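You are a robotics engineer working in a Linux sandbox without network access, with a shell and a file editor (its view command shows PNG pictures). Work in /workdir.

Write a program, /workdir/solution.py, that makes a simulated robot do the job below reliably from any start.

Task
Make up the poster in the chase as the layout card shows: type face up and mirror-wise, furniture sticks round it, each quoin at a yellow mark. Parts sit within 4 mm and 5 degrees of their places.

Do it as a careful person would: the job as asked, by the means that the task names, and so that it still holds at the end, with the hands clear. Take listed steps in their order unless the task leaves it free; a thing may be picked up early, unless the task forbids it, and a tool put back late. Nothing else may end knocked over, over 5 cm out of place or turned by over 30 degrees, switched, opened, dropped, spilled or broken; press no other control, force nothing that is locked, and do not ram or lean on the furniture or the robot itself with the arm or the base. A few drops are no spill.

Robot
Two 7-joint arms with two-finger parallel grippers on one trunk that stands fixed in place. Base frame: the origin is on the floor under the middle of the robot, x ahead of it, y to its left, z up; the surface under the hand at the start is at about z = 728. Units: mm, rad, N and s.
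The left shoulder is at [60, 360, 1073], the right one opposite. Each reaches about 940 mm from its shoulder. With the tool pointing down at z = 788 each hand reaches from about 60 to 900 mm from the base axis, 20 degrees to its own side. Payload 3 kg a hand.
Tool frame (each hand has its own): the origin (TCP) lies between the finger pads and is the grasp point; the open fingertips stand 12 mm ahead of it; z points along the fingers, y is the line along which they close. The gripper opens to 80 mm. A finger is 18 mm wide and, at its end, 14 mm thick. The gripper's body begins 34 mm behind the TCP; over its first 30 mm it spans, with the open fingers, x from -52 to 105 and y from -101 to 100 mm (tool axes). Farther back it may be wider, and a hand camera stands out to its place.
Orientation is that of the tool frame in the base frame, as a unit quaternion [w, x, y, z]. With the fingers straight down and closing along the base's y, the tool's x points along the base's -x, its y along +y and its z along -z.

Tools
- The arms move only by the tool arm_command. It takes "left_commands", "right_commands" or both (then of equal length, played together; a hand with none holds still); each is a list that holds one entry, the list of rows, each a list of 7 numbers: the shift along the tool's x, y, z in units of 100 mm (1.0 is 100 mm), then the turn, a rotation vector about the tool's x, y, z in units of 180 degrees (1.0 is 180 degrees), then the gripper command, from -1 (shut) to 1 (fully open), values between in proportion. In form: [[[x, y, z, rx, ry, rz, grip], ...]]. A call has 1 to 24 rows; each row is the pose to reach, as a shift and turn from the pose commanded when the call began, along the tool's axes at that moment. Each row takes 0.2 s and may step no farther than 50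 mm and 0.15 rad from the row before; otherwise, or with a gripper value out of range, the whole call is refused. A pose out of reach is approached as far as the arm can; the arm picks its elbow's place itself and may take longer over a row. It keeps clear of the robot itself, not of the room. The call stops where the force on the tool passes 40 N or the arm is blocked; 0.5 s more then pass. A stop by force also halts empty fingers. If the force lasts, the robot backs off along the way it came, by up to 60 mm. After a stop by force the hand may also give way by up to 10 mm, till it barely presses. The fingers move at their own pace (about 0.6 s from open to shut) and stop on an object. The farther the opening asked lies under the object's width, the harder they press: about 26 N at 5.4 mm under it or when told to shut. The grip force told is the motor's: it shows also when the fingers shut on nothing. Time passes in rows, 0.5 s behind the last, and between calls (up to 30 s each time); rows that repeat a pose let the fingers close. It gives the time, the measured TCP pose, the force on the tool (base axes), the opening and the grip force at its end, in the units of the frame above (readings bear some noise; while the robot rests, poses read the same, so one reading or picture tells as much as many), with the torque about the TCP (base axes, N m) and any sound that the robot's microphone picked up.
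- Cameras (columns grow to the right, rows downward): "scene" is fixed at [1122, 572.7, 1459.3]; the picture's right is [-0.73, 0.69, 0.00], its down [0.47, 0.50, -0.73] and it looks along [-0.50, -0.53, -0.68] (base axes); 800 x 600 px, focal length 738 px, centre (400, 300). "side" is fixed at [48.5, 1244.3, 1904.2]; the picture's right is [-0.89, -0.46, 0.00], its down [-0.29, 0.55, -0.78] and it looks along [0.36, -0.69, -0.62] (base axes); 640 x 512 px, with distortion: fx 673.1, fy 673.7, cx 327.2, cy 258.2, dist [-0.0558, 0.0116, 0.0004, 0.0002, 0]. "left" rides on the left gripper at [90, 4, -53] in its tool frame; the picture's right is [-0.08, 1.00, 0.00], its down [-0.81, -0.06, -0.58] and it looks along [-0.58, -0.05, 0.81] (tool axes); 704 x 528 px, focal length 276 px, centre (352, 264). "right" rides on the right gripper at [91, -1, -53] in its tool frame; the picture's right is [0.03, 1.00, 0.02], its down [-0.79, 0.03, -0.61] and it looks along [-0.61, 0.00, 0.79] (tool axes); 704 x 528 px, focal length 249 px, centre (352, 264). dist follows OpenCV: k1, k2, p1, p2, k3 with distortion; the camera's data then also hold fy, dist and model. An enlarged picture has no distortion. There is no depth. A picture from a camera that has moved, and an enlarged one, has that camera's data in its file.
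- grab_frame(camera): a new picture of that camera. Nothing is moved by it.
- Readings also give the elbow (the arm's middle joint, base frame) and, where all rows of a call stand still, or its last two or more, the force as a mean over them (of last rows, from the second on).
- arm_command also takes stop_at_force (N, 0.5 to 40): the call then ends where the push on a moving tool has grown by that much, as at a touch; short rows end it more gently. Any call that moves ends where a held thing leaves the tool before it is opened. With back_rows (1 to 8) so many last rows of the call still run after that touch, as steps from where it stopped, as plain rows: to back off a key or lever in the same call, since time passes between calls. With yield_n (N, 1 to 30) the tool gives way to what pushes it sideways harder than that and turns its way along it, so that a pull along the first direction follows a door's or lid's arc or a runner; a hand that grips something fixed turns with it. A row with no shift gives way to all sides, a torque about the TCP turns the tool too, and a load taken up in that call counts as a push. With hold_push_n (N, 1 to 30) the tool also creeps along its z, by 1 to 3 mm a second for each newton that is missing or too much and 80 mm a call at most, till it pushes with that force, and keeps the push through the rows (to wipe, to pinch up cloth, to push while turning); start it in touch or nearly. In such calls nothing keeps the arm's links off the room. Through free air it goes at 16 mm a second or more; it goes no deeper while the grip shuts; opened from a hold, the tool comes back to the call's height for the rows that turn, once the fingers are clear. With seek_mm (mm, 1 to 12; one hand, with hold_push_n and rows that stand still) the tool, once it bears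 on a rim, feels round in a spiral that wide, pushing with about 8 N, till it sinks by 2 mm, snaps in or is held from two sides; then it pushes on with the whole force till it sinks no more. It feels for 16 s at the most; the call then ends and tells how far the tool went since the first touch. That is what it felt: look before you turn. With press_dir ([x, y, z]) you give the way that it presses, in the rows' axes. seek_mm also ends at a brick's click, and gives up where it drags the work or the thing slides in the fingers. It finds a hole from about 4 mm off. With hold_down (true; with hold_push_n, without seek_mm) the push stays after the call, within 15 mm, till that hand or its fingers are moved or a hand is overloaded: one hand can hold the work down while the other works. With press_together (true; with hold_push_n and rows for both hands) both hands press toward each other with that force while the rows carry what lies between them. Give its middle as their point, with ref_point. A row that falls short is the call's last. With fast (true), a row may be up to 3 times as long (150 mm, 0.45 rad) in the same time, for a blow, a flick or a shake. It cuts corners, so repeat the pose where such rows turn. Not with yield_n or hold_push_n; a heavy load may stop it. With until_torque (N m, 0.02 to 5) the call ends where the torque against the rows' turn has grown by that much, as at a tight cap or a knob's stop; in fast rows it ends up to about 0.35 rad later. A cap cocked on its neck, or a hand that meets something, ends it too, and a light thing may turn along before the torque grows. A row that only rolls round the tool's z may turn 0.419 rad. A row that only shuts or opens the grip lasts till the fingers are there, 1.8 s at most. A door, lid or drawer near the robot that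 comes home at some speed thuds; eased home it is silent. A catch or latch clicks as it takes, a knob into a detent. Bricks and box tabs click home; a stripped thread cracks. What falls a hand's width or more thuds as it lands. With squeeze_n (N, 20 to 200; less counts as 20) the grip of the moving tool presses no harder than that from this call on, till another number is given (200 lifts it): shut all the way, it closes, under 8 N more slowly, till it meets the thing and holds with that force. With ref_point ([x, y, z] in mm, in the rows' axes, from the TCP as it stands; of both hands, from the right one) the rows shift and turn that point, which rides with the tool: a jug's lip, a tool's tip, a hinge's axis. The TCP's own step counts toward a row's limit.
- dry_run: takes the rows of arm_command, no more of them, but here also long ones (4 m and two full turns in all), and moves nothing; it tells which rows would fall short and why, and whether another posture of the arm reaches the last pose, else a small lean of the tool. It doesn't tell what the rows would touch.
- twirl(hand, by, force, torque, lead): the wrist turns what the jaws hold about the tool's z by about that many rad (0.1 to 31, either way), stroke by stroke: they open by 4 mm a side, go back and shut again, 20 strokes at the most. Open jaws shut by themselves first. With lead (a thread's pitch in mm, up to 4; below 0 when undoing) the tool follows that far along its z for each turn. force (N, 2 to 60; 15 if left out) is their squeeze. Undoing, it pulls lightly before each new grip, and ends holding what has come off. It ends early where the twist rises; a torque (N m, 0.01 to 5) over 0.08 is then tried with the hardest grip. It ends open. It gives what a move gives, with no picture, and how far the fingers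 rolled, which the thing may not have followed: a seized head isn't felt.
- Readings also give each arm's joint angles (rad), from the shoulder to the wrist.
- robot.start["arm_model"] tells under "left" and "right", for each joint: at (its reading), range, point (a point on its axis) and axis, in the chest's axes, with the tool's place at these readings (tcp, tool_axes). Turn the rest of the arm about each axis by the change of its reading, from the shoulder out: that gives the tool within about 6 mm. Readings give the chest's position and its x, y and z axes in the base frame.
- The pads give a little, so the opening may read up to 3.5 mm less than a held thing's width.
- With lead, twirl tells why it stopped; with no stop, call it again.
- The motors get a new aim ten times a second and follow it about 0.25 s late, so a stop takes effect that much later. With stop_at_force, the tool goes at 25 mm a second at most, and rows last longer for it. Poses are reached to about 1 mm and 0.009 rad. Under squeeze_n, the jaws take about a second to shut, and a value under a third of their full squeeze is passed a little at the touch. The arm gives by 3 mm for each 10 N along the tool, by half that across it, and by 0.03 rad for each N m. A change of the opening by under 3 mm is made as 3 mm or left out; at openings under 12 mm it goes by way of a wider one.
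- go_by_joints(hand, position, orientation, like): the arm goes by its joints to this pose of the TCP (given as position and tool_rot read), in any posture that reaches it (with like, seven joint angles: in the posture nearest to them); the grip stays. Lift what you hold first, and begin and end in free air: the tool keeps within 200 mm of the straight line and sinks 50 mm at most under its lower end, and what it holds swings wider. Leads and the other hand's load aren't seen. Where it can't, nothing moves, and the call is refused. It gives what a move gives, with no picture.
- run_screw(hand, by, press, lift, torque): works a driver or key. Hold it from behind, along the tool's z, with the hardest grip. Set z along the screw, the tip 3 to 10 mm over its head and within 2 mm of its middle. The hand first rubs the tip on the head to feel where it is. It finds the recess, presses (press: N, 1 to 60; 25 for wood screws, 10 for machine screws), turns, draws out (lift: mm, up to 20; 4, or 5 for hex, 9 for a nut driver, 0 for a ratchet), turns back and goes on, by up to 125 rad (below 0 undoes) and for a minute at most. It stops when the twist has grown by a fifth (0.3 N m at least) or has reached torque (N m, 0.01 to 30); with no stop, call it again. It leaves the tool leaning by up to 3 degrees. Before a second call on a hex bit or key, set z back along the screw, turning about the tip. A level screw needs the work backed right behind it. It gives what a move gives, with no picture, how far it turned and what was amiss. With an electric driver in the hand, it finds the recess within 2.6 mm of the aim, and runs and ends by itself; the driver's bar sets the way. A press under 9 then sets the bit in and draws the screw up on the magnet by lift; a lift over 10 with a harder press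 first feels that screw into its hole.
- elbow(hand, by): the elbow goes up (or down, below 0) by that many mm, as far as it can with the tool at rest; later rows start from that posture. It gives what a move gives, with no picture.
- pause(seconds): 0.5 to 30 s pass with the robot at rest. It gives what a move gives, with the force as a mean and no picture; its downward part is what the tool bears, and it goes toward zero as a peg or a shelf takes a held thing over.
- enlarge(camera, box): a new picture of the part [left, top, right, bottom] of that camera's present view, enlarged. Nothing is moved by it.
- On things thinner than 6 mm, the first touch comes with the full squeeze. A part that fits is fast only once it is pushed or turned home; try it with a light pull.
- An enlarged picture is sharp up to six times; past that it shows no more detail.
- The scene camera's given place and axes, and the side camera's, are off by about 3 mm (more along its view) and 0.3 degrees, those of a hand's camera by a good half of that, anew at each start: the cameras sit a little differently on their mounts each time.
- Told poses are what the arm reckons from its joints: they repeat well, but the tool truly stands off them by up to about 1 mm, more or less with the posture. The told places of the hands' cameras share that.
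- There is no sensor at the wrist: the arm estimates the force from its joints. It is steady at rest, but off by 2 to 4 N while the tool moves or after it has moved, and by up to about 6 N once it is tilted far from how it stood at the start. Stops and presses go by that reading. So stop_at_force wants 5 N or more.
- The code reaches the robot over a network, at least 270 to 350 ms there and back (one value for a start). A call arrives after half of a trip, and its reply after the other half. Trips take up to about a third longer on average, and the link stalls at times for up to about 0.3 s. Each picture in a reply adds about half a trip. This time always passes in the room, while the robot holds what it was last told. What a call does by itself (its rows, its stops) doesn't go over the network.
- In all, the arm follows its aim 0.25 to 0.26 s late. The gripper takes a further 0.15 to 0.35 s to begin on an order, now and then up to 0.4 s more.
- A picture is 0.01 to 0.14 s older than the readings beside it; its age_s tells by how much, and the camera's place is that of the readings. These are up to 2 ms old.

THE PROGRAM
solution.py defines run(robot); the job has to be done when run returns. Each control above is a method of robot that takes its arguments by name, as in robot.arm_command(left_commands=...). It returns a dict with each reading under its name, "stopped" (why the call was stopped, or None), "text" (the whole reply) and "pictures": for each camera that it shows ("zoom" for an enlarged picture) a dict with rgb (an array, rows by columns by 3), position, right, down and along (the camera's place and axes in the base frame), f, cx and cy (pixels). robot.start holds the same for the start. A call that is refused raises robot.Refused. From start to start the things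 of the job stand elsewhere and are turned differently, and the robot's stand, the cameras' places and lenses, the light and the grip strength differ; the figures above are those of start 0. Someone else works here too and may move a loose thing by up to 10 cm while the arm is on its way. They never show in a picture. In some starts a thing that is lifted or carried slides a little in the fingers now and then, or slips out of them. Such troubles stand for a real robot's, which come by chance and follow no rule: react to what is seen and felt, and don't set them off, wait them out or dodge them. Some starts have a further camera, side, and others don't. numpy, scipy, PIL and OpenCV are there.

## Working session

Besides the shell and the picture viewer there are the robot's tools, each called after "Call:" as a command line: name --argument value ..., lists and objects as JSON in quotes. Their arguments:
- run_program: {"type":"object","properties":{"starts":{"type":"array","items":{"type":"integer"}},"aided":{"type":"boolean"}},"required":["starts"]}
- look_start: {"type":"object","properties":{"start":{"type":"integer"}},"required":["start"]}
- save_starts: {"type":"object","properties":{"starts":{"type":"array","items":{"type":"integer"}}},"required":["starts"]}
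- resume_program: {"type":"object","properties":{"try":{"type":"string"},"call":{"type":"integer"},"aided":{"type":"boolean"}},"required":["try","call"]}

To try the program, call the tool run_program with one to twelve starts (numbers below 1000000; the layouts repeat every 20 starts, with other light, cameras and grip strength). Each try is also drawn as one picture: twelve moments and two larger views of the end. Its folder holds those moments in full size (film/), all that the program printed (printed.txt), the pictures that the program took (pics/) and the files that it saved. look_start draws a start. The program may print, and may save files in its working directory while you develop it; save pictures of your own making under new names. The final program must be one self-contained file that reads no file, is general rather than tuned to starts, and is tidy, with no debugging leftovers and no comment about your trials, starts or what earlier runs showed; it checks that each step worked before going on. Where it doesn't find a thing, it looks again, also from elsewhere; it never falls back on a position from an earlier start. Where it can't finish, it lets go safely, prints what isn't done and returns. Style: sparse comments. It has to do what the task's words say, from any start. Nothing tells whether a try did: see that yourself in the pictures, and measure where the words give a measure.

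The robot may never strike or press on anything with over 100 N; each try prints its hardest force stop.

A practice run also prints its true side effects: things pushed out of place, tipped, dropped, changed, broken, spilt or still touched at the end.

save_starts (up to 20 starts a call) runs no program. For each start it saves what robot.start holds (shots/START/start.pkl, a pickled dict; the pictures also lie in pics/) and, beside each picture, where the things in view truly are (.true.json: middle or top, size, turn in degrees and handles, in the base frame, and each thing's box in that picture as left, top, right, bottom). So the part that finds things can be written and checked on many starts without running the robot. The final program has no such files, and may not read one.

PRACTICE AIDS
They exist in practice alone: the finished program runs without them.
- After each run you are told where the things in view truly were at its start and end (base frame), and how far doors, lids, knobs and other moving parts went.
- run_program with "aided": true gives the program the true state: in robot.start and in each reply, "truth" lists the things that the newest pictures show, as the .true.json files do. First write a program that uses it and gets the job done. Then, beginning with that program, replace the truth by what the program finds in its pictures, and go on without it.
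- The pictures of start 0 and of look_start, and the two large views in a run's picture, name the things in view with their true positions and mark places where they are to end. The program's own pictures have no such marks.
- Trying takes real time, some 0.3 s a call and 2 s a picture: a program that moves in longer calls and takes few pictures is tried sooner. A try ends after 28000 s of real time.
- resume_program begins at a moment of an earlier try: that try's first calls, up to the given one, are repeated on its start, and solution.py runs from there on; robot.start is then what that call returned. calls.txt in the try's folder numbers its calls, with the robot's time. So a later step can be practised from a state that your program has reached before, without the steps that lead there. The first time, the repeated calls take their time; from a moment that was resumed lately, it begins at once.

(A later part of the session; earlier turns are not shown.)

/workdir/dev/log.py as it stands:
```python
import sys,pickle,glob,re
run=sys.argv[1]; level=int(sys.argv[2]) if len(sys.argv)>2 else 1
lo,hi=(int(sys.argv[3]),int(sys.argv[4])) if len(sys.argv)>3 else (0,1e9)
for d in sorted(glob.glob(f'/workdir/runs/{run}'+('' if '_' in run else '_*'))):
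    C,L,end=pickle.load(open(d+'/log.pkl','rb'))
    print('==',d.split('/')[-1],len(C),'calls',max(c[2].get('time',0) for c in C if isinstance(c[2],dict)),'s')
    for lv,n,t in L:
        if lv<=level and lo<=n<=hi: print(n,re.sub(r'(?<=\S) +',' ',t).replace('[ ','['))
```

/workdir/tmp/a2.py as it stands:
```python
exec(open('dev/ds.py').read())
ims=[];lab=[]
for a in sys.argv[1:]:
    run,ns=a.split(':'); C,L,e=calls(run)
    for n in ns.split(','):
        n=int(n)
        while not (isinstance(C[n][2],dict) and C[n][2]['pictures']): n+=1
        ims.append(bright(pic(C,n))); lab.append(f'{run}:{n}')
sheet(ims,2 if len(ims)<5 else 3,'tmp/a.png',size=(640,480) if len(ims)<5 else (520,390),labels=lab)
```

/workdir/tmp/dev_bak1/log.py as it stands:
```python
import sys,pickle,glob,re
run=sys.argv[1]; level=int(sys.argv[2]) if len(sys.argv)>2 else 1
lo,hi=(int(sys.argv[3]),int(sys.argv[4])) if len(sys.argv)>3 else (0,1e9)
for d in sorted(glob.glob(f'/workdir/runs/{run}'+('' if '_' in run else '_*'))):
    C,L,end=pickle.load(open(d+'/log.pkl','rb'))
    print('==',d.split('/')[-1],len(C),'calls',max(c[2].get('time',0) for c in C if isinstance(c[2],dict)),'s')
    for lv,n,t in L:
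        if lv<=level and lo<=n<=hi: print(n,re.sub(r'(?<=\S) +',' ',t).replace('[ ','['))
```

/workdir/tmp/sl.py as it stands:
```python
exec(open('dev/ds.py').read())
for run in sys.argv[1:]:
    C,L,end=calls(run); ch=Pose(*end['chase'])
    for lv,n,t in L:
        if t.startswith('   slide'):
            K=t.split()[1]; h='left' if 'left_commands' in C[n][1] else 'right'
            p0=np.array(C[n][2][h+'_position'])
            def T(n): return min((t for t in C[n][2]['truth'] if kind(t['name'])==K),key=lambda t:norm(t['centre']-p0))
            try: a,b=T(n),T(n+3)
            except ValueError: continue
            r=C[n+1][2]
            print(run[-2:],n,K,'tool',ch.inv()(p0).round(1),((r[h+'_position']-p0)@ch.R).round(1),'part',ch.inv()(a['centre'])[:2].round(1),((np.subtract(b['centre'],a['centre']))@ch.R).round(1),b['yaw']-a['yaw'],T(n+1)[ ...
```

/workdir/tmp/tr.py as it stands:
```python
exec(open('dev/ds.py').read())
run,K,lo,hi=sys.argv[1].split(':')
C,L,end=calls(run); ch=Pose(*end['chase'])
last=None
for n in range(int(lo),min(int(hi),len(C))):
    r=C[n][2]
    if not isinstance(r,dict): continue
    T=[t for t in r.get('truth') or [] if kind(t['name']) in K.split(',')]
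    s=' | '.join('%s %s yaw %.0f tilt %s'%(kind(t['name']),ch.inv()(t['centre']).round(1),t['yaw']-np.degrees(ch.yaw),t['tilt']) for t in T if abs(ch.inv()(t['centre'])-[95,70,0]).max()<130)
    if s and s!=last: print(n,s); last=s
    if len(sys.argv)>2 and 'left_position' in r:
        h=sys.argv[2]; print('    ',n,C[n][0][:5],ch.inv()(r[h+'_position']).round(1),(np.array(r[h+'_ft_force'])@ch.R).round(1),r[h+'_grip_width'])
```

Call:
run_program --starts '[6,4]' --aided true

```text
start 6: the program ran to its end; ended at 2151 s after 800 calls; force stops 7, the hardest at 73 N; side effects: none; picture: runs/012_start6/film.png
truly, at the start (base frame, mm): wide furniture stick middle [702.0, -196.0, 735.0], turned -80.0 degrees; wide furniture stick middle [591.0, -244.0, 735.0], turned -88.0 degrees; poster letter t middle [559.0, 224.0, 739.0], turned -60.0 degrees; poster letter n middle [541.0, 423.0, 739.0], turned 96.0 degrees; poster letter i middle [776.0, 261.0, 739.0], turned -94.0 degrees; poster letter r middle [849.0, 292.0, 739.0], turned -162.0 degrees; poster letter p middle [680.0, 325.0, 739.0], turned 87.0 degrees; star ornament middle [634.0, 427.0, 739.0], turned -146.0 degrees; poster letter e middle [630.0, 203.0, 739.0], turned 0.0 degrees; poster letter l middle [432.0, 197.0, 739.0], turned -13.0 degrees; poster letter a middle [690.0, 229.0, 739.0], turned -132.0 degrees; poster letter s middle [406.0, -218.0, 739.0], turned -34.0 degrees; thick brass rule middle [496.0, -178.0, 739.0], turned 92.0 degrees; narrow furniture stick middle [551.0, -193.0, 735.0], turned -98.0 degrees; narrow furniture stick middle [633.0, -168.0, 735.0], turned 101.0 degrees; poster quoin middle [387.0, -49.0, 736.0], turned -136.0 degrees
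truly, at the end (base frame, mm): wide furniture stick middle [651.0, 36.0, 741.0], turned -94.0 degrees; wide furniture stick middle [596.0, 121.0, 741.0], turned -4.0 degrees; poster letter t middle [623.0, 94.0, 745.0], turned -94.0 degrees; poster letter n middle [621.0, 63.0, 745.0], turned -94.0 degrees; poster letter i middle [619.0, 39.0, 745.0], turned -94.0 degrees; poster letter r middle [617.0, 15.0, 745.0], turned -94.0 degrees; poster letter p middle [615.0, -15.0, 745.0], turned -94.0 degrees; star ornament middle [634.0, 427.0, 739.0], turned -146.0 degrees; poster letter e middle [630.0, 203.0, 739.0], turned 0.0 degrees; poster letter l middle [432.0, 197.0, 739.0], turned -13.0 degrees; poster letter a middle [690.0, 229.0, 739.0], turned -132.0 degrees; poster letter s middle [392.0, -208.0, 739.0], turned -37.0 degrees; thick brass rule middle [482.0, -145.0, 730.0], turned 179.0 degrees; narrow furniture stick middle [560.0, -194.0, 735.0], turned -106.0 degrees; narrow furniture stick middle [633.0, -168.0, 735.0], turned 101.0 degrees; poster quoin middle [387.0, -49.0, 736.0], turned -136.0 degrees
CRASH

start 4: the program ran to its end; ended at 1517 s after 679 calls; force stops 0; side effects: none; picture: runs/012_start4/film.png
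truly, at the start (base frame, mm): wide furniture stick middle [755.0, -234.0, 744.0], turned -92.0 degrees; wide furniture stick middle [556.0, -286.0, 744.0], turned 105.0 degrees; poster letter t middle [796.0, 23.0, 748.0], turned -163.0 degrees; poster letter n middle [566.0, 307.0, 748.0], turned 95.0 degrees; poster letter i middle [579.0, 200.0, 748.0], turned -125.0 degrees; poster letter r middle [671.0, 239.0, 748.0], turned 126.0 degrees; poster letter p middle [502.0, 424.0, 748.0], turned -72.0 degrees; star ornament middle [462.0, 281.0, 748.0], turned -99.0 degrees; poster letter e middle [484.0, 202.0, 748.0], turned -147.0 degrees; poster letter l middle [467.0, -276.0, 748.0], turned 78.0 degrees; poster letter a middle [774.0, 272.0, 748.0], turned 150.0 degrees; poster letter s middle [500.0, -194.0, 748.0], turned 177.0 degrees; thick brass rule middle [697.0, -361.0, 748.0], turned 19.0 degrees; narrow furniture stick middle [606.0, -245.0, 744.0], turned -97.0 degrees; narrow furniture stick middle [686.0, -193.0, 744.0], turned -100.0 degrees; poster quoin middle [671.0, 414.0, 745.0], turned -90.0 degrees
truly, at the end (base frame, mm): wide furniture stick middle [639.0, 49.0, 750.0], turned 111.0 degrees; wide furniture stick middle [554.0, 102.0, 750.0], turned 21.0 degrees; poster letter t middle [590.0, 89.0, 754.0], turned -69.0 degrees; poster letter n middle [601.0, 60.0, 754.0], turned -69.0 degrees; poster letter i middle [609.0, 37.0, 754.0], turned -69.0 degrees; poster letter r middle [618.0, 15.0, 754.0], turned -69.0 degrees; poster letter p middle [628.0, -13.0, 754.0], turned -69.0 degrees; star ornament middle [544.0, 75.0, 754.0], turned -69.0 degrees; poster letter e middle [553.0, 51.0, 754.0], turned -69.0 degrees; poster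 letter l middle [562.0, 26.0, 754.0], turned -69.0 degrees; poster letter a middle [573.0, -2.0, 754.0], turned -69.0 degrees; poster letter s middle [584.0, -31.0, 754.0], turned -69.0 degrees; thick brass rule middle [587.0, 28.0, 754.0], turned 111.0 degrees; narrow furniture stick middle [539.0, 10.0, 750.0], turned 111.0 degrees; narrow furniture stick middle [611.0, -49.0, 750.0], turned -160.0 degrees; poster quoin middle [525.0, 4.0, 751.0], turned 111.0 degrees
Not done: right stick, right quoin
```

```bash
cd /workdir && python3 dev/log.py 012_start6 1 44 800| grep -v "play.*changed by" | grep -v -E "inspect|not seen in its" | cut -c1-100 | head -150; python3 tmp/sl.py 012_start6
```

```text
== 012_start6 801 calls 2150.8 s
51 INJECT left stick (5, 0)
73 CHORE lay_aside ['right'] 1
73    aside wide [0. 0. 1.] [420. 80. 735.51]
83 CHORE fill ['head stick'] 2
91 INJECT head stick (6, -3)
106 CHORE nudge ['head stick'] 1
110    slide wide [5.81 8.39 0. ] -3.599670184924503
112    play left None [0.3 2.2 -4.1] [0. -0. 0.]
140 INJECT sort N (6, -3)
156 CHORE nudge ['sort N'] 1
159    slide N [5.55 7.53 0. ] -3.2845075975037163
163    refresh N [0.32 0.48] 0.72 [-5.58 -6.03 0.08]
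163 CHORE nudge ['sort N'] 2
166    slide N [5.55 5.81 0. ] -2.905170425112442
170    refresh N [0.28 0.4 ] 0.90 [-5.33 -6.19 0.23]
170 CHORE nudge ['sort N'] 3
173    slide N [5.28 6.24 0. ] -3.4213395043374932
177    refresh N [0.34 0.41] 0.90 [-4.95 -5.59 0.19]
177 CHORE fill ['sort N'] 2
202 INJECT sort I (6, 0)
217 CHORE nudge ['sort I'] 1
220    slide I [4.79 8.22 0. ] -3.246876722067964
224    refresh I [0.31 0.53] 0.50 None
224 CHORE hunt ['I'] 1
230    found ('0.90', array([617.3 , 33.87, 17.62]), array([0., -0., 1.]))
230 CHORE nudge ['sort I'] 2
233    slide I [4.36 7.66 0. ] -3.186145905881131
235    play left None [0.2 2. -4. ] [0. 0. 0.]
237    refresh I [0.33 0.54] 0.58 None
237 CHORE hunt ['I'] 1
243    found ('0.89', array([617.47, 34.01, 17.63]), array([0., -0., 1.]))
243 CHORE nudge ['sort I'] 3
246    slide I [4.01 7.18 0. ] -3.3008745350346773
248    play left None [0.2 2.3 -3.3] [0. 0. 0.]
250    refresh I [0.33 0.4 ] 0.63 None
250 CHORE hunt ['I'] 1
256    found ('0.89', array([618.07, 34.48, 17.71]), array([0., -0., 1.]))
256 CHORE fill ['sort I'] 2
265    hold 0.49 30 [-0.69 0.27 -0.74] [-0.03 -26.57 -0.24]
265 SETBACK the I is not seen in the fingers
266 CHORE lay_aside ['left'] 1
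266    aside I [0. 0. 1.] [420. 60. 739.16]
268    hold 0.48 30 [1.82 -0.03 0.82] [0.13 -14. -0.21]
268 SETBACK the I is not seen in the fingers
269 CHORE lay_aside ['left'] 2
269    aside I [0. 0. 1.] [420. 60. 739.16]
271    hold 0.47 30 [1.41 -0.14 1.96] [-0.02 -7.91 0.12]
271 SETBACK the I is not seen in the fingers
272 CHORE let_go ['left'] 1
276 CHORE hunt ['I'] 1
282    found ('0.98', array([421.07, 61.74, 12.33]), array([-0., 0., 1.]))
288    refresh N [0.37 0.52] 0.77 [-3.91 -0.57 -0.27]
288    refresh wide [0.6 0.6] 0.46 [0.4 0.42 0.14]
288 CHORE fill ['sort N'] 3
290    refresh wide [0.55 0.55] 0.52 [-0.2 1.04 0.48]
297    hold 0.49 30 [0.28 0.34 -3.16] [0.22 -31.93 1.04]
297 SETBACK the N is not seen in the fingers
298 CHORE let_go ['left'] 2
302 CHORE hunt ['N'] 1
308    found ('0.89', array([618.67, 59.46, 24.79]), array([-0.6 , 0.01, 0.8 ]))
314 CHORE fill ['sort N'] 4
332 CHORE fill ['sort I'] 3
375 INJECT sort P (0, -7)
391 CHORE nudge ['sort P'] 1
395    slide P [8.94 3.69 0. ] -3.1896720088866006
399    refresh P [0.28 0.3 ] 0.44 None
399 CHORE hunt ['P'] 1
405    found ('0.92', array([610.12, -15.65, 17.74]), array([-0., 0., 1.]))
405 CHORE nudge ['sort P'] 2
408    slide P [8.56 3.39 0. ] -3.3996047579569906
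412    refresh P [0.25 0.32] 0.45 None
412 CHORE hunt ['P'] 1
418    found ('0.92', array([610.41, -15.55, 17.83]), array([-0., 0., 1.]))
418 CHORE nudge ['sort P'] 3
421    slide P [7.94 3.16 0. ] -3.440106517116374
425    refresh P [0.19 0.31] 0.49 None
425 CHORE hunt ['P'] 1
431    found ('0.89', array([612. , -14.98, 17.49]), array([-0., 0., 1.]))
431 CHORE fill ['sort P'] 2
440    hold 0.44 30 [0.6 0.19 2.35] [-0.44 9.22 0.77]
440 SETBACK the P is not seen in the fingers
441 CHORE lay_aside ['right'] 1
441    aside P [0. 0. 1.] [420. 60. 739.16]
443    hold 0.47 30 [1.21 -0.16 1.35] [-0.05 -7.4 -0.3 ]
443 SETBACK the P is not seen in the fingers
444 CHORE lay_aside ['right'] 2
444    aside P [0. 0. 1.] [420. 60. 739.16]
446    hold 0.43 30 [0.64 0.03 1.52] [-0.1 -8.31 0.11]
446 SETBACK the P is not seen in the fingers
447 CHORE let_go ['right'] 1
451 CHORE hunt ['P'] 1
457    found ('0.99', array([422.03, 59.66, 12.38]), array([-0., 0., 1.]))
463    refresh I [0.71 0.71] 0.43 [0.12 -0.26 0.16]
463 CHORE fill ['sort P'] 3
490 INJECT rule (7, 0)
493    hold 0.76 30 [0.7 -0.59 -3.22] [-0.35 -14.28 -0.62]
506    refresh I [0.67 0.67] 0.46 [-0.27 -0.64 -0.02]
506 CHORE nudge ['rule'] 1
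511    slide rule [11.5 10.01 -0.54] 3.8942553965830484
515    refresh rule [0.49 0.4 ] 0.66 None
515    refresh T [0.64 0.6 ] 0.84 [2.36 -0.46 0.7 ]
515 CHORE hunt ['rule'] 1
522    found ('0.87', array([592.22, 35.26, 17.81]), array([0., -0., 1.]))
522    refresh I [0.71 0.72] 0.52 [0.09 -0.62 -0.05]
522 CHORE nudge ['rule'] 2
526    slide rule [8.98 8.52 -0.52] 3.8933524555501435
530    refresh rule [0.45 0.49] 0.65 None
530 CHORE hunt ['rule'] 1
537    found ('0.86', array([593.23, 36.27, 17.9 ]), array([0., -0., 1.]))
537 CHORE nudge ['rule'] 3
541    slide rule [7.89 7.36 -0.48] 3.747926727017898
545    refresh rule [0.47 0.57] 0.80 [-6.21 -6.51 0.8 ]
545 CHORE fill ['rule'] 2
549    slide rule [-28.93 1.95 0. ] -3.8826489671459514
553    refresh rule [0.3 0.3] 0.57 None
553 CHORE hunt ['rule'] 1
559    found ('0.75', array([580.35, 38.56, 9.1 ]), array([0., -1., -0.]))
559    refresh I [0.68 0.68] 0.42 [0.46 -0.27 0.06]
559 CHORE fill ['rule'] 3
563    slide rule [-17.96 1.19 0. ] -3.238358046789199
567    refresh rule [0.27 0.26] 0.41 None
567 CHORE hunt ['rule'] 1
574    found ('0.74', array([573.51, 37.6 , 8.79]), array([0., -1., 0.]))
574    refresh rule [0.7 0.7] 0.67 [-0. -0.02 0.26]
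574    refresh I [0.71 0.71] 0.56 [0.11 -0.53 0.01]
574 CHORE fill ['rule'] 4
578    slide rule [-17.93 1.62 0. ] -3.131267667169891
579    play left None [2.42 -0.3 3.2 ] [-0. -0. 0.]
580    play left None [-2.3 1.1 -3.4] [0. 0. 0.]
582    refresh rule [0.27 0.21] 0.30 None
582 CHORE hunt ['rule'] 1
589    found ('0.74', array([569.18, 37.66, 8.86]), array([0., -1., 0.]))
589    refresh I [0.69 0.7 ] 0.63 [0.16 -0.74 0.08]
589 CHORE fill ['rule'] 5
593    slide rule [-9.96 0.93 0. ] -3.1895045675262965
597    refresh rule [0.3 0.32] 0.86 [7.2 0.13 0.13]
597 CHORE fill ['rule'] 6
612    handover [-1.48 -0.2 -0.69]
619 CHORE let_go ['left'] 3
621    play left the force on the tool passed its limit at 44 [0.69 -0.44 34.21] [0.01 -0.01 -0. ]
623 CHORE hunt ['rule'] 1
631    found None
631 CHORE hunt ['rule'] 2
637    found ('0.68', array([479.23, -136.68, 3.59]), array([-0., -1., 0.]))
637    refresh rule [0.65 0.65] 0.61 [-0. 0.01 0.59]
637 CHORE fill ['rule'] 7
648    hold 0.88 30 [3.34 0.38 0.08] [0.03 0.94 0.47]
651    handover [1.29 0.33 -0.59]
659 CHORE let_go ['right'] 2
t6 110 wide tool [ 96.5 126.   27.9] [-7.7  4.4 -0. ] part [ 97.2 127.7] [-5.2  2.6 -0. ] 0.0 0
t6 159 N tool [71.6 96.7 35.3] [-6.1  5.6 -0. ] part [72.5 95.8] [-1.1  0.9 -0. ] 0.0 0
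t6 166 N tool [70.6 98.1 35.5] [-4.5  2.8 -0.2] part [71.4 96.8] [0. 0. 0.] 1.0 0
t6 173 N tool [70.5 98.2 35.4] [-5.8  3.2 -0.3] part [71.4 96.8] [-1.  -0.1  0. ] 0.0 0
t6 220 I tool [102.2  97.8  35.5] [-7.7  4.  -0.2] part [97.5 96.6] [-1.1  0.9 -0. ] 0.0 0
t6 233 I tool [102.8  98.7  35.4] [-7.1  2.1 -0.1] part [96.4 97.6] [0. 0. 0.] 0.0 0
t6 246 I tool [102.3  99.1  35.3] [-5.4  2.  -0.1] part [96.4 97.6] [-1.  -0.1  0. ] 0.0 0
t6 395 P tool [146.3  94.4  35.3] [-4.5  7.4 -0.2] part [146.8  93.1] [-0.1  1.  -0. ] 0.0 0
t6 408 P tool [146.2  95.6  35.3] [-3.8  6.2  0.1] part [146.8  94.1] [0. 0. 0.] 0.0 0
t6 421 P tool [146.1  94.7  35.4] [-4.2  7.2 -0.2] part [146.8  94.1] [-1.1  1.9 -0. ] -1.0 0
t6 511 rule tool [98.5 56.5 12.3] [-9.9  7.3  3. ] part [98.3 70.6] [-1.1  1.9 -0. ] 0.0 0
t6 526 rule tool [97.5 58.  12.3] [-8.5  5.9  3.3] part [97.2 72.6] [-1.1  0.9 -0. ] 0.0 0
t6 541 rule tool [96.2 59.3 12.2] [-7.3  4.5  3.3] part [96.1 73.5] [-1.1  0.9 -0. ] 0.0 0
t6 549 rule tool [94.7 67.5 35.6] [  0.6 -30.9  -3.3] part [95.  74.4] [  0.  -14.1  -9. ] 0.0 90
t6 563 rule tool [94.1 61.2 18.3] [  1.2 -18.   -0.3] part [95.  60.4] [ 0.5 -7.   0. ] -1.0 90
t6 578 rule tool [95.9 53.7 18.1] [ -0.2 -15.4   0. ] part [95.5 53.4] [ 0.3 -4.   0. ] 0.0 90
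t6 593 rule tool [96.6 49.2 18.1] [-1.  -8.  -0.1] part [95.8 49.4] [-0.8 -3.1  0. ] 0.0 90
```

```bash
cd /workdir && python3 dev/log.py 012_start6 1 659 800| grep -v "play.*changed by" | grep -v -E "inspect|not seen in its|refresh" | cut -c1-120 | head -50; grep -o "limit at [0-9]* N" <(python3 dev/log.py 012_start6 1) | tr '\n' ' '; python3 dev/log.py 012_start4 1 44 800| grep -v "play.*changed by" | grep -v -E "inspect|not seen in its|slide" | cut -c1-100 | tail -n 48; python3 tmp/sl.py 012_start4; python3 tmp/a2.py 012_start6:265,297,440,443
```

```text
== 012_start6 801 calls 2150.8 s
659 CHORE let_go ['right'] 2
661    play right the force on the tool passed its limit at 40 [-0.2 1.45 27. ] [-0.01 0. 0. ]
662    play right the force on the tool passed its limit at 40 [-0.9 -0.2 -1.6] [-0.01 0.01 0. ]
663 CHORE hunt ['rule'] 1
669    found None
669 CHORE hunt ['S'] 1
675    found ('0.97', array([399.74, -213.31, 12.2 ]), array([0., 0., 1.]))
675 CHORE hunt ['rule'] 2
681    found ('0.67', array([481.42, -136.9 , 3.48]), array([0., -1., -0.]))
681 CHORE fill ['rule'] 8
695    handover [0.99 1.1 -0.53]
703 CHORE let_go ['right'] 3
705    play right the force on the tool passed its limit at 73 [-0.35 -0.35 27.29] [-0.02 0.01 0. ]
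706    play right the force on the tool passed its limit at 43 [0.5 -0.4 -1.5] [-0.01 0.01 -0. ]
707 CHORE hunt ['rule'] 1
713    found None
713 CHORE hunt ['rule'] 2
719    found ('0.66', array([477.98, -139.36, 3.56]), array([0., 1., -0.]))
719 CHORE rearrange ['rule'] 1
730    hold 0.85 30 [-6.81 -0.03 0.65] [0. 0.83 1.09]
733    handover [-0.15 0.5 0.06]
741 CHORE let_go ['right'] 4
743    play right the force on the tool passed its limit at 42 [0.26 -0.15 26.7 ] [-0.01 0.01 -0.01]
745 CHORE hunt ['rule'] 1
751    found ('0.70', array([479.17, -124.44, 3.58]), array([-0., -1., 0.]))
751 CHORE hunt ['S'] 1
757    found ('0.97', array([392.43, -208.05, 12.32]), array([0., 0., 1.]))
757 CHORE rearrange ['rule'] 2
768    hold 0.92 30 [3.21 -0.07 -0. ] [-0.09 0.6 0.46]
771    handover [1.22 0.62 -0.04]
779 CHORE let_go ['right'] 5
781    play right the force on the tool passed its limit at 41 [0.5 -0.52 26.9 ] [-0.01 0.01 -0. ]
783 CHORE hunt ['rule'] 1
789    found None
789 CHORE hunt ['narrow'] 1
795    found ('0.95', array([559.72, -194.67, 8.65]), array([-0., 0., 1.]))
795 CHORE hunt ['rule'] 2
800 CRASH Traceback (most recent call last):
  File "solution.py", line 1640, in run
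    try: _run(rec)
         ~~~~^^^^^
  File "solution.py", line 1604, in run
    Compositor(robot).work()
    ~~~~~~~~~~~~~~~~~~~~~~^^
  File "solution.py", line 1589, in work
    done = self.attempt(*chore)
  File "solution.py", line 1574, in attempt
    action(*arguments)
    ~~~~~~^^^^^^^^^^^^
614 CHORE hunt ['narrow'] 1
620    found ('0.92', array([611.7 , -48.57, 15.46]), array([0., -0., -1.]))
620    refresh rule [0.65 0.65] 0.53 [0.24 -0.34 1. ]
620 CHORE rearrange ['narrow'] 2
620 SETBACK no way to take hold of the narrow
620 CHORE hunt ['narrow'] 1
626    found ('0.91', array([611.73, -48.59, 15.47]), array([0., -0., -1.]))
626    refresh rule [0.65 0.64] 0.52 [-0.09 0.15 0.97]
626 CHORE rearrange ['narrow'] 3
626 SETBACK no way to take hold of the narrow
626 CHORE hunt ['narrow'] 1
632    found ('0.92', array([611.67, -48.6 , 15.46]), array([0., -0., -1.]))
632    refresh rule [0.65 0.67] 0.57 [0.16 -0.67 1.34]
632 CHORE rearrange ['narrow'] 4
632 SETBACK no way to take hold of the narrow
632 CHORE hunt ['narrow'] 1
638    found ('0.93', array([611.66, -48.6 , 15.45]), array([-0., -0., 1.]))
638    refresh rule [0.63 0.64] 0.52 [-0.06 0.01 1.42]
638 CHORE rearrange ['narrow'] 5
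638 SETBACK no way to take hold of the narrow
638 CHORE hunt ['narrow'] 1
644    found ('0.92', array([611.7 , -48.58, 15.49]), array([0., 0., 1.]))
644    refresh rule [0.64 0.68] 0.55 [-0.06 0.25 1.35]
644 CHORE rearrange ['narrow'] 6
644 SETBACK no way to take hold of the narrow
644 CHORE hunt ['narrow'] 1
650    found ('0.92', array([611.71, -48.62, 15.47]), array([0., 0., 1.]))
650    refresh rule [0.65 0.68] 0.52 [0.09 -0.07 1.25]
659 INJECT foot quoin (8, 0)
669 CHORE nudge ['foot quoin'] 1
675    play right None [-1.6 1.3 -3.5] [-0. 0. 0.]
677    refresh star [0.72 0.72] 0.67 [0.17 -0.15 0.05]
677 SETBACK no room for the right quoin
677 CHORE fill ['right quoin'] 2
677 SETBACK no room for the right quoin
677 CHORE fill ['right quoin'] 3
677 SETBACK no room for the right quoin
677 CHORE fill ['right quoin'] 4
677 SETBACK no room for the right quoin
677 CHORE fill ['right quoin'] 5
677 SETBACK no room for the right quoin
677 CHORE fill ['right quoin'] 6
677 SETBACK no room for the right quoin
677 CHORE fill ['right quoin'] 7
677 SETBACK no room for the right quoin
677 CHORE fill ['right quoin'] 8
677 SETBACK no room for the right quoin
678 open ['right stick', 'right quoin']
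t4 185 N tool [75.1 97.  34.8] [-6.7  2.9 -0.2] part [74.2 95.9] [-5.2  3.1 -0. ] 0.0 0
t4 214 I tool [104.5  97.9  34.8] [-5.6  0.2  1.2] part [97.4 97.7] [-0.9  0.4  0. ] 0.0 10
t4 270 P tool [150.9  91.8  36.1] [-4.7  9.7 -0.1] part [149.7  91.7] [-2.9  6.5 -0. ] 1.0 0
t4 301 rule tool [95.1 55.  11.4] [-5.1  7.7  3.9] part [95.3 69.6] [-1.5  1.6 -0. ] 0.0 0
t4 377 L tool [93.7 49.6 34.9] [-4.2  4.3 -0.2] part [91.1 47.7] [-3.   3.3 -0. ] 0.0 0
t4 444 narrow tool [98.6 11.9 27.5] [-5.3  3.  -0. ] part [99.2 21. ] [-4.7  1.8  0. ] 1.0 0
t4 492 S tool [150.1  51.6  35.8] [-4.9  1.1 -0.2] part [151.1  50.5] [-3.2  0.1  0. ] 0.0 0
t4 501 narrow tool [97.7 17.6 27.5] [-4.2  0.5 -0.2] part [94.5 22.8] [-1.9  0.7  0. ] 0.0 0
t4 509 narrow tool [92.8 19.4 27.6] [ 1.1  0.  -0.3] part [92.6 23.5] [ 0.9 -0.4 -0. ] 0.0 0
t4 577 rule tool [93.7 75.8 34.5] [-0.9  0.5  0.1] part [93.9 74.4] [0. 0. 0.] 0.0 0
t4 586 S tool [150.   50.8  35.8] [-1.9  1.4 -0.2] part [147.9  50.6] [0. 0. 0.] 0.0 0
t4 673 quoin tool [100.9   9.1  29.3] [-7.2  0.5  0. ] part [100.5   7.7] [-6.3  0.3  1. ] 0.0 0
```

View /workdir/tmp/a.png

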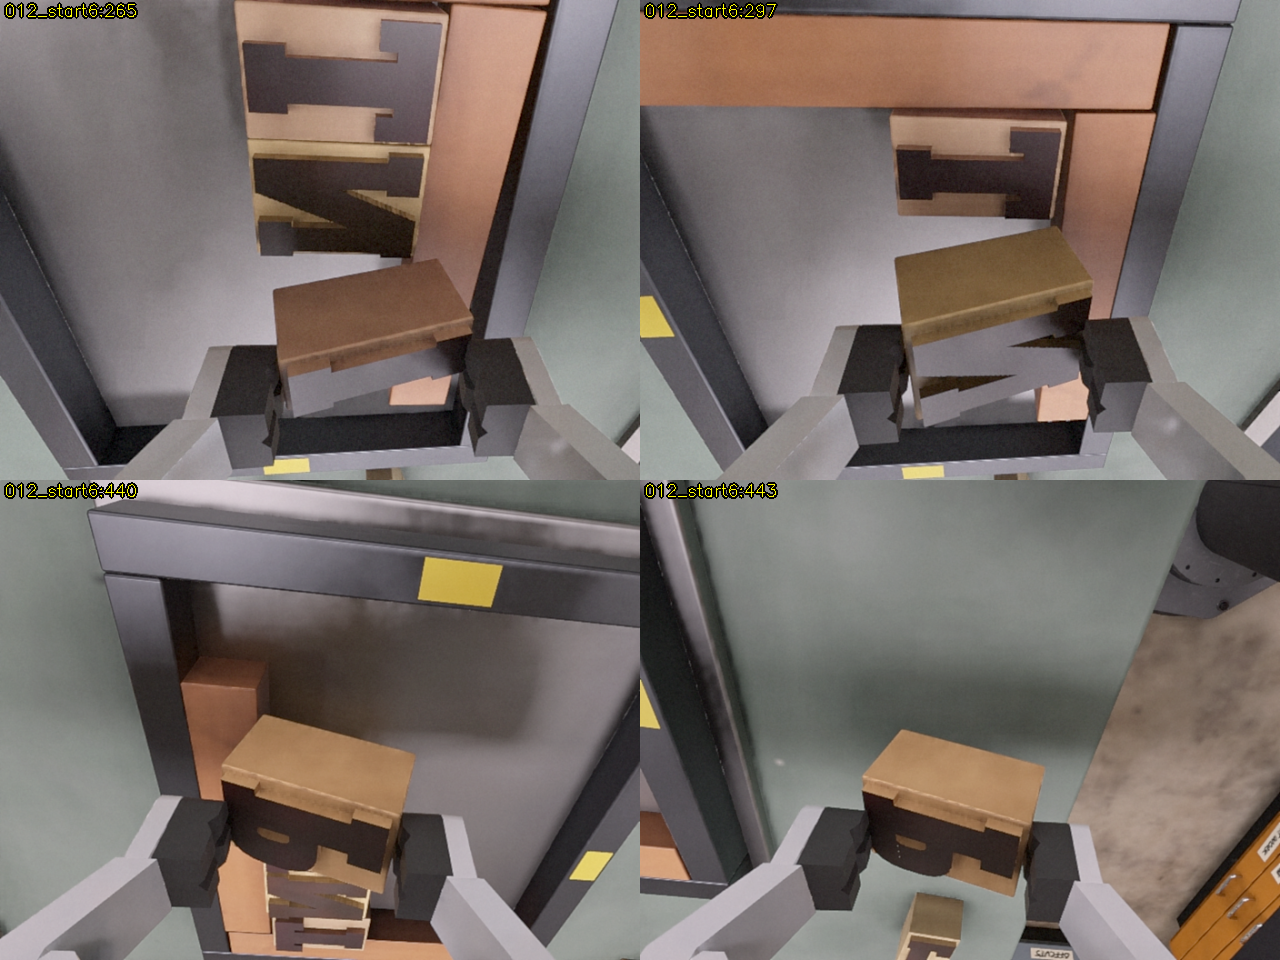

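```bash
cd /workdir && python3 tmp/tr.py 012_start6:rule,I:507:516 left; python3 tmp/tr.py 012_start6:rule,I:509:514 right; python3 tmp/tr.py 012_start4:rule,I:299:305 left;  python3 tmp/tr.py 012_start4:rule,I:299:305 right; python3 dev/log.py 012_start4 2 510 614 | grep -v -E "chase|refresh|play.*changed" | cut -c1-110
```

```text
507 I [91.3 99.2 11.4] yaw 0 tilt 0 | rule [98.3 70.6 11.5] yaw 0 tilt 0
     507 arm_c [-357.8   69.5  267.5] [ 1.3 -2.2  0.6] 80.0
     508 arm_c [62.2 57.5 61. ] [ 0.2 -2.1 -0.3] 0.0
     509 arm_c [98.5 56.6 38.1] [ 0.  -1.5  0.8] 0.0
     510 arm_c [98.4 56.  18.2] [ 0.6 -0.6  2.7] 0.0
     511 arm_c [98.5 56.5 12.3] [-0.4 -0.9  2.7] 0.0
512 I [91.3 99.2 11.4] yaw 0 tilt 0 | rule [97.  75.5 11.5] yaw 0 tilt 0
     512 arm_c [88.6 63.8 15.3] [ 2.4 -6.8  0.9] 0.0
513 I [91.3 99.2 11.4] yaw 0 tilt 0 | rule [97.  74.5 11.5] yaw 0 tilt 9
     513 arm_c [87.3 65.6 35.3] [-0.8 -4.1 -1.2] 0.0
514 I [91.3 99.2 11.4] yaw 0 tilt 0 | rule [97.2 72.6 11.5] yaw 0 tilt 0
     514 arm_c [87.8 65.  70.7] [-0.2 -0.7 -1.2] 79.6
509 I [91.3 99.2 11.4] yaw 0 tilt 0 | rule [98.3 70.6 11.5] yaw 0 tilt 0
     509 arm_c [619.1 139.5 265.3] [ 0.  -0.5 -0.5] 80.0
     510 arm_c [619.  139.4 265.4] [-0.1 -0.6 -0.4] 80.0
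     511 arm_c [619.  139.4 265.3] [ 0.6 -1.6 -0.7] 80.0
512 I [91.3 99.2 11.4] yaw 0 tilt 0 | rule [97.  75.5 11.5] yaw 0 tilt 0
     512 arm_c [619.  139.3 265.4] [ 0.6 -1.5 -0.7] 80.0
513 I [91.3 99.2 11.4] yaw 0 tilt 0 | rule [97.  74.5 11.5] yaw 0 tilt 9
     513 arm_c [619.  139.4 265.3] [ 0.6 -1.5 -0.8] 80.0
299 I [93.3 98.2 10.9] yaw 0 tilt 0 | rule [95.3 69.6 11. ] yaw 180 tilt 0
     299 arm_c [94.9 54.7 37.8] [-1.8  3.1  0.2] 0.0
     300 arm_c [94.8 54.7 19.2] [-3.   3.4  0.9] 0.0
     301 arm_c [95.1 55.  11.4] [-2.   1.8  2. ] 0.0
302 I [93.3 98.2 10.9] yaw 0 tilt 0 | rule [95.2 75.  11. ] yaw 180 tilt 0
     302 arm_c [90.1 62.8 15.2] [ 1.4 -3.6  2. ] 0.0
303 I [93.3 98.2 10.9] yaw 0 tilt 0 | rule [93.5 73.5 11. ] yaw 180 tilt 8
     303 arm_c [88.8 64.9 34.1] [-1.7 -0.9  1.5] 0.0
304 I [93.3 98.2 10.9] yaw 0 tilt 0 | rule [93.7 71.3 11. ] yaw 180 tilt 0
     304 arm_c [88.6 65.8 70.2] [-2.8  1.7  1.8] 80.0
299 I [93.3 98.2 10.9] yaw 0 tilt 0 | rule [95.3 69.6 11. ] yaw 180 tilt 0
     299 arm_c [590.3 -78.7 256.4] [-1.  -0.1 -0.6] 80.0
     300 arm_c [590.3 -78.7 256.5] [-0.9 -0.2 -0.5] 80.0
     301 arm_c [590.4 -78.8 256.4] [-1.  -0.4 -0.4] 80.0
302 I [93.3 98.2 10.9] yaw 0 tilt 0 | rule [95.2 75.  11. ] yaw 180 tilt 0
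     302 arm_c [590.4 -78.9 256.5] [-0.9 -0.5 -0.3] 80.0
303 I [93.3 98.2 10.9] yaw 0 tilt 0 | rule [93.5 73.5 11. ] yaw 180 tilt 8
     303 arm_c [590.3 -78.7 256.5] [-0.9 -0.4 -0.3] 80.0
304 I [93.3 98.2 10.9] yaw 0 tilt 0 | rule [93.7 71.3 11. ] yaw 180 tilt 0
     304 arm_c [590.3 -78.7 256.4] [-1.2 -0.6  0.2] 80.0
== 012_start4 680 calls 1516.5 s
510    play left None [0.29 0.03 2.9 ] [0.01 -0. -0. ]
511    play left None [-0.5 -0.8 -2.9] [0. 0. 0.]
513 CHORE fill ['right stick'] 2
513 SETBACK no way to take hold of the narrow
513 CHORE hunt ['narrow'] 1
519    tumbled narrow [0.9 0.9 0.9 0.9]
519    found ('0.90', array([611.71, -48.85, 15.05]), array([0., 0., -1.]))
519 CHORE inspect [] 14
525 CHORE fill ['right stick'] 3
525 SETBACK no way to take hold of the narrow
525 CHORE hunt ['narrow'] 1
531    tumbled narrow [0.89 0.89 0.89 0.89]
531    found ('0.89', array([611.68, -48.86, 15.09]), array([0., 0., -1.]))
531 CHORE inspect [] 15
537 CHORE fill ['right stick'] 4
537 SETBACK no way to take hold of the narrow
537 CHORE hunt ['narrow'] 1
543    tumbled narrow [0.9 0.9 0.9 0.9]
543    found ('0.90', array([611.68, -48.85, 15.07]), array([0., 0., -1.]))
543 CHORE inspect [] 16
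549 CHORE fill ['right stick'] 5
549 SETBACK no way to take hold of the narrow
549 CHORE hunt ['narrow'] 1
555    tumbled narrow [0.91 0.91 0.91 0.91]
555    found ('0.91', array([611.67, -48.86, 15.05]), array([0., 0., -1.]))
555 CHORE inspect [] 17
561 CHORE fill ['right stick'] 6
561 SETBACK no way to take hold of the narrow
561 CHORE hunt ['narrow'] 1
567    tumbled narrow [0.9 0.9 0.9 0.9]
567    found ('0.90', array([611.72, -48.82, 15.08]), array([0., 0., -1.]))
567 CHORE inspect [] 18
573 CHORE nudge ['rule'] 2
577    slide rule [0.56 3.86 0. ] -4.516924331205655
578    play left None [-0.09 -2.95 3.3 ] [-0. 0. 0.]
579    play left None [-0.5 3. -3.2] [0. 0. 0.]
581 CHORE nudge ['sort S'] 2
586    slide S [1.4 4.9 0. ] -1.8169076640285313
587    play right None [0.18 -2.44 3. ] [-0.01 0. -0. ]
588    play right None [-0.7 2.2 -3.5] [0. 0. 0.]
590 CHORE rearrange ['narrow'] 1
590 SETBACK no way to take hold of the narrow
590 CHORE hunt ['narrow'] 1
596    tumbled narrow [0.93 0.93 0.93 0.93]
596    found ('0.93', array([611.7 , -48.59, 15.49]), array([0., -0., -1.]))
596 CHORE inspect [] 19
602 CHORE fill ['right stick'] 7
602 SETBACK no way to take hold of the narrow
602 CHORE hunt ['narrow'] 1
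608    tumbled narrow [0.93 0.93 0.93 0.93]
608    found ('0.93', array([611.69, -48.6 , 15.47]), array([0., -0., -1.]))
608 CHORE inspect [] 20
614 CHORE fill ['right stick'] 8
614 SETBACK no way to take hold of the narrow
614 CHORE hunt ['narrow'] 1
```

```bash
cd /workdir && python3 dev/log.py 012_start4 2 405 513 | grep -v -E "chase|refresh|play|gripped|hold" | cut -c1-110;  python3 tmp/tr.py 012_start4:narrow,S,rule:500:520 | tail -n 1
```

```text
== 012_start4 680 calls 1516.5 s
409 INJECT sort S (5, 0)
411    entry [0. -2.5 0.01] gap 2.2 height 8.8
418    set sort S [4.76 -2.35 -0.1 ] 0.011
418 CHORE fill ['foot stick'] 1
418 foot stick right cost 24.0 [0. 0. 11.2] [607. -245. 745.]
425 INJECT foot stick (6, -4)
427    entry [0. -0.5 0. ] gap 2.0 height 17.3
434    set foot stick [5.55 -2.93 0.43] 0.001
434 SETBACK the foot stick is not seen in its place
434 CHORE inspect [] 9
440 CHORE nudge ['foot stick'] 1
444    slide narrow [2.19 8.06 0. ] -4.3085600454853195
448 CHORE fill ['right stick'] 1
448 right stick right cost 24.7 [-55. 0. 11.2] [685. -192. 745.]
456 INJECT right stick (5, 0)
458    entry [1.25 -0. -0. ] gap 1.5 height 10.6
465    set right stick [6.56 -0.66 0.46] 0.003
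465 SETBACK the right stick is not seen in its place
465 CHORE inspect [] 10
471 CHORE nudge ['right stick'] 1
471 SETBACK no room for the fingers on the right stick
471 CHORE inspect [] 11
477 CHORE nudge ['right stick'] 2
477 SETBACK no room for the fingers on the right stick
477 CHORE inspect [] 12
483 CHORE nudge ['right stick'] 3
483 SETBACK no room for the fingers on the right stick
483 CHORE inspect [] 13
489 CHORE nudge ['sort S'] 1
492    slide S [-0.52 7.43 0. ] -3.0376274993366907
496 CHORE nudge ['foot stick'] 2
501    slide narrow [0.27 5.98 0. ] -3.8655337715070575
505 CHORE nudge ['foot stick'] 3
509    slide narrow [-0.04 -0.9 0. ] -3.2525270453980513
513 CHORE fill ['right stick'] 2
513 CHORE hunt ['narrow'] 1
510 S [147.9  50.6  11. ] yaw 0 tilt 0 | rule [93.9 74.4 11. ] yaw 180 tilt 0 | narrow [93.6 23.2  7.2] yaw 180 tilt 0 | narrow [174.4  69.4   6.9] yaw -91 tilt 0
```

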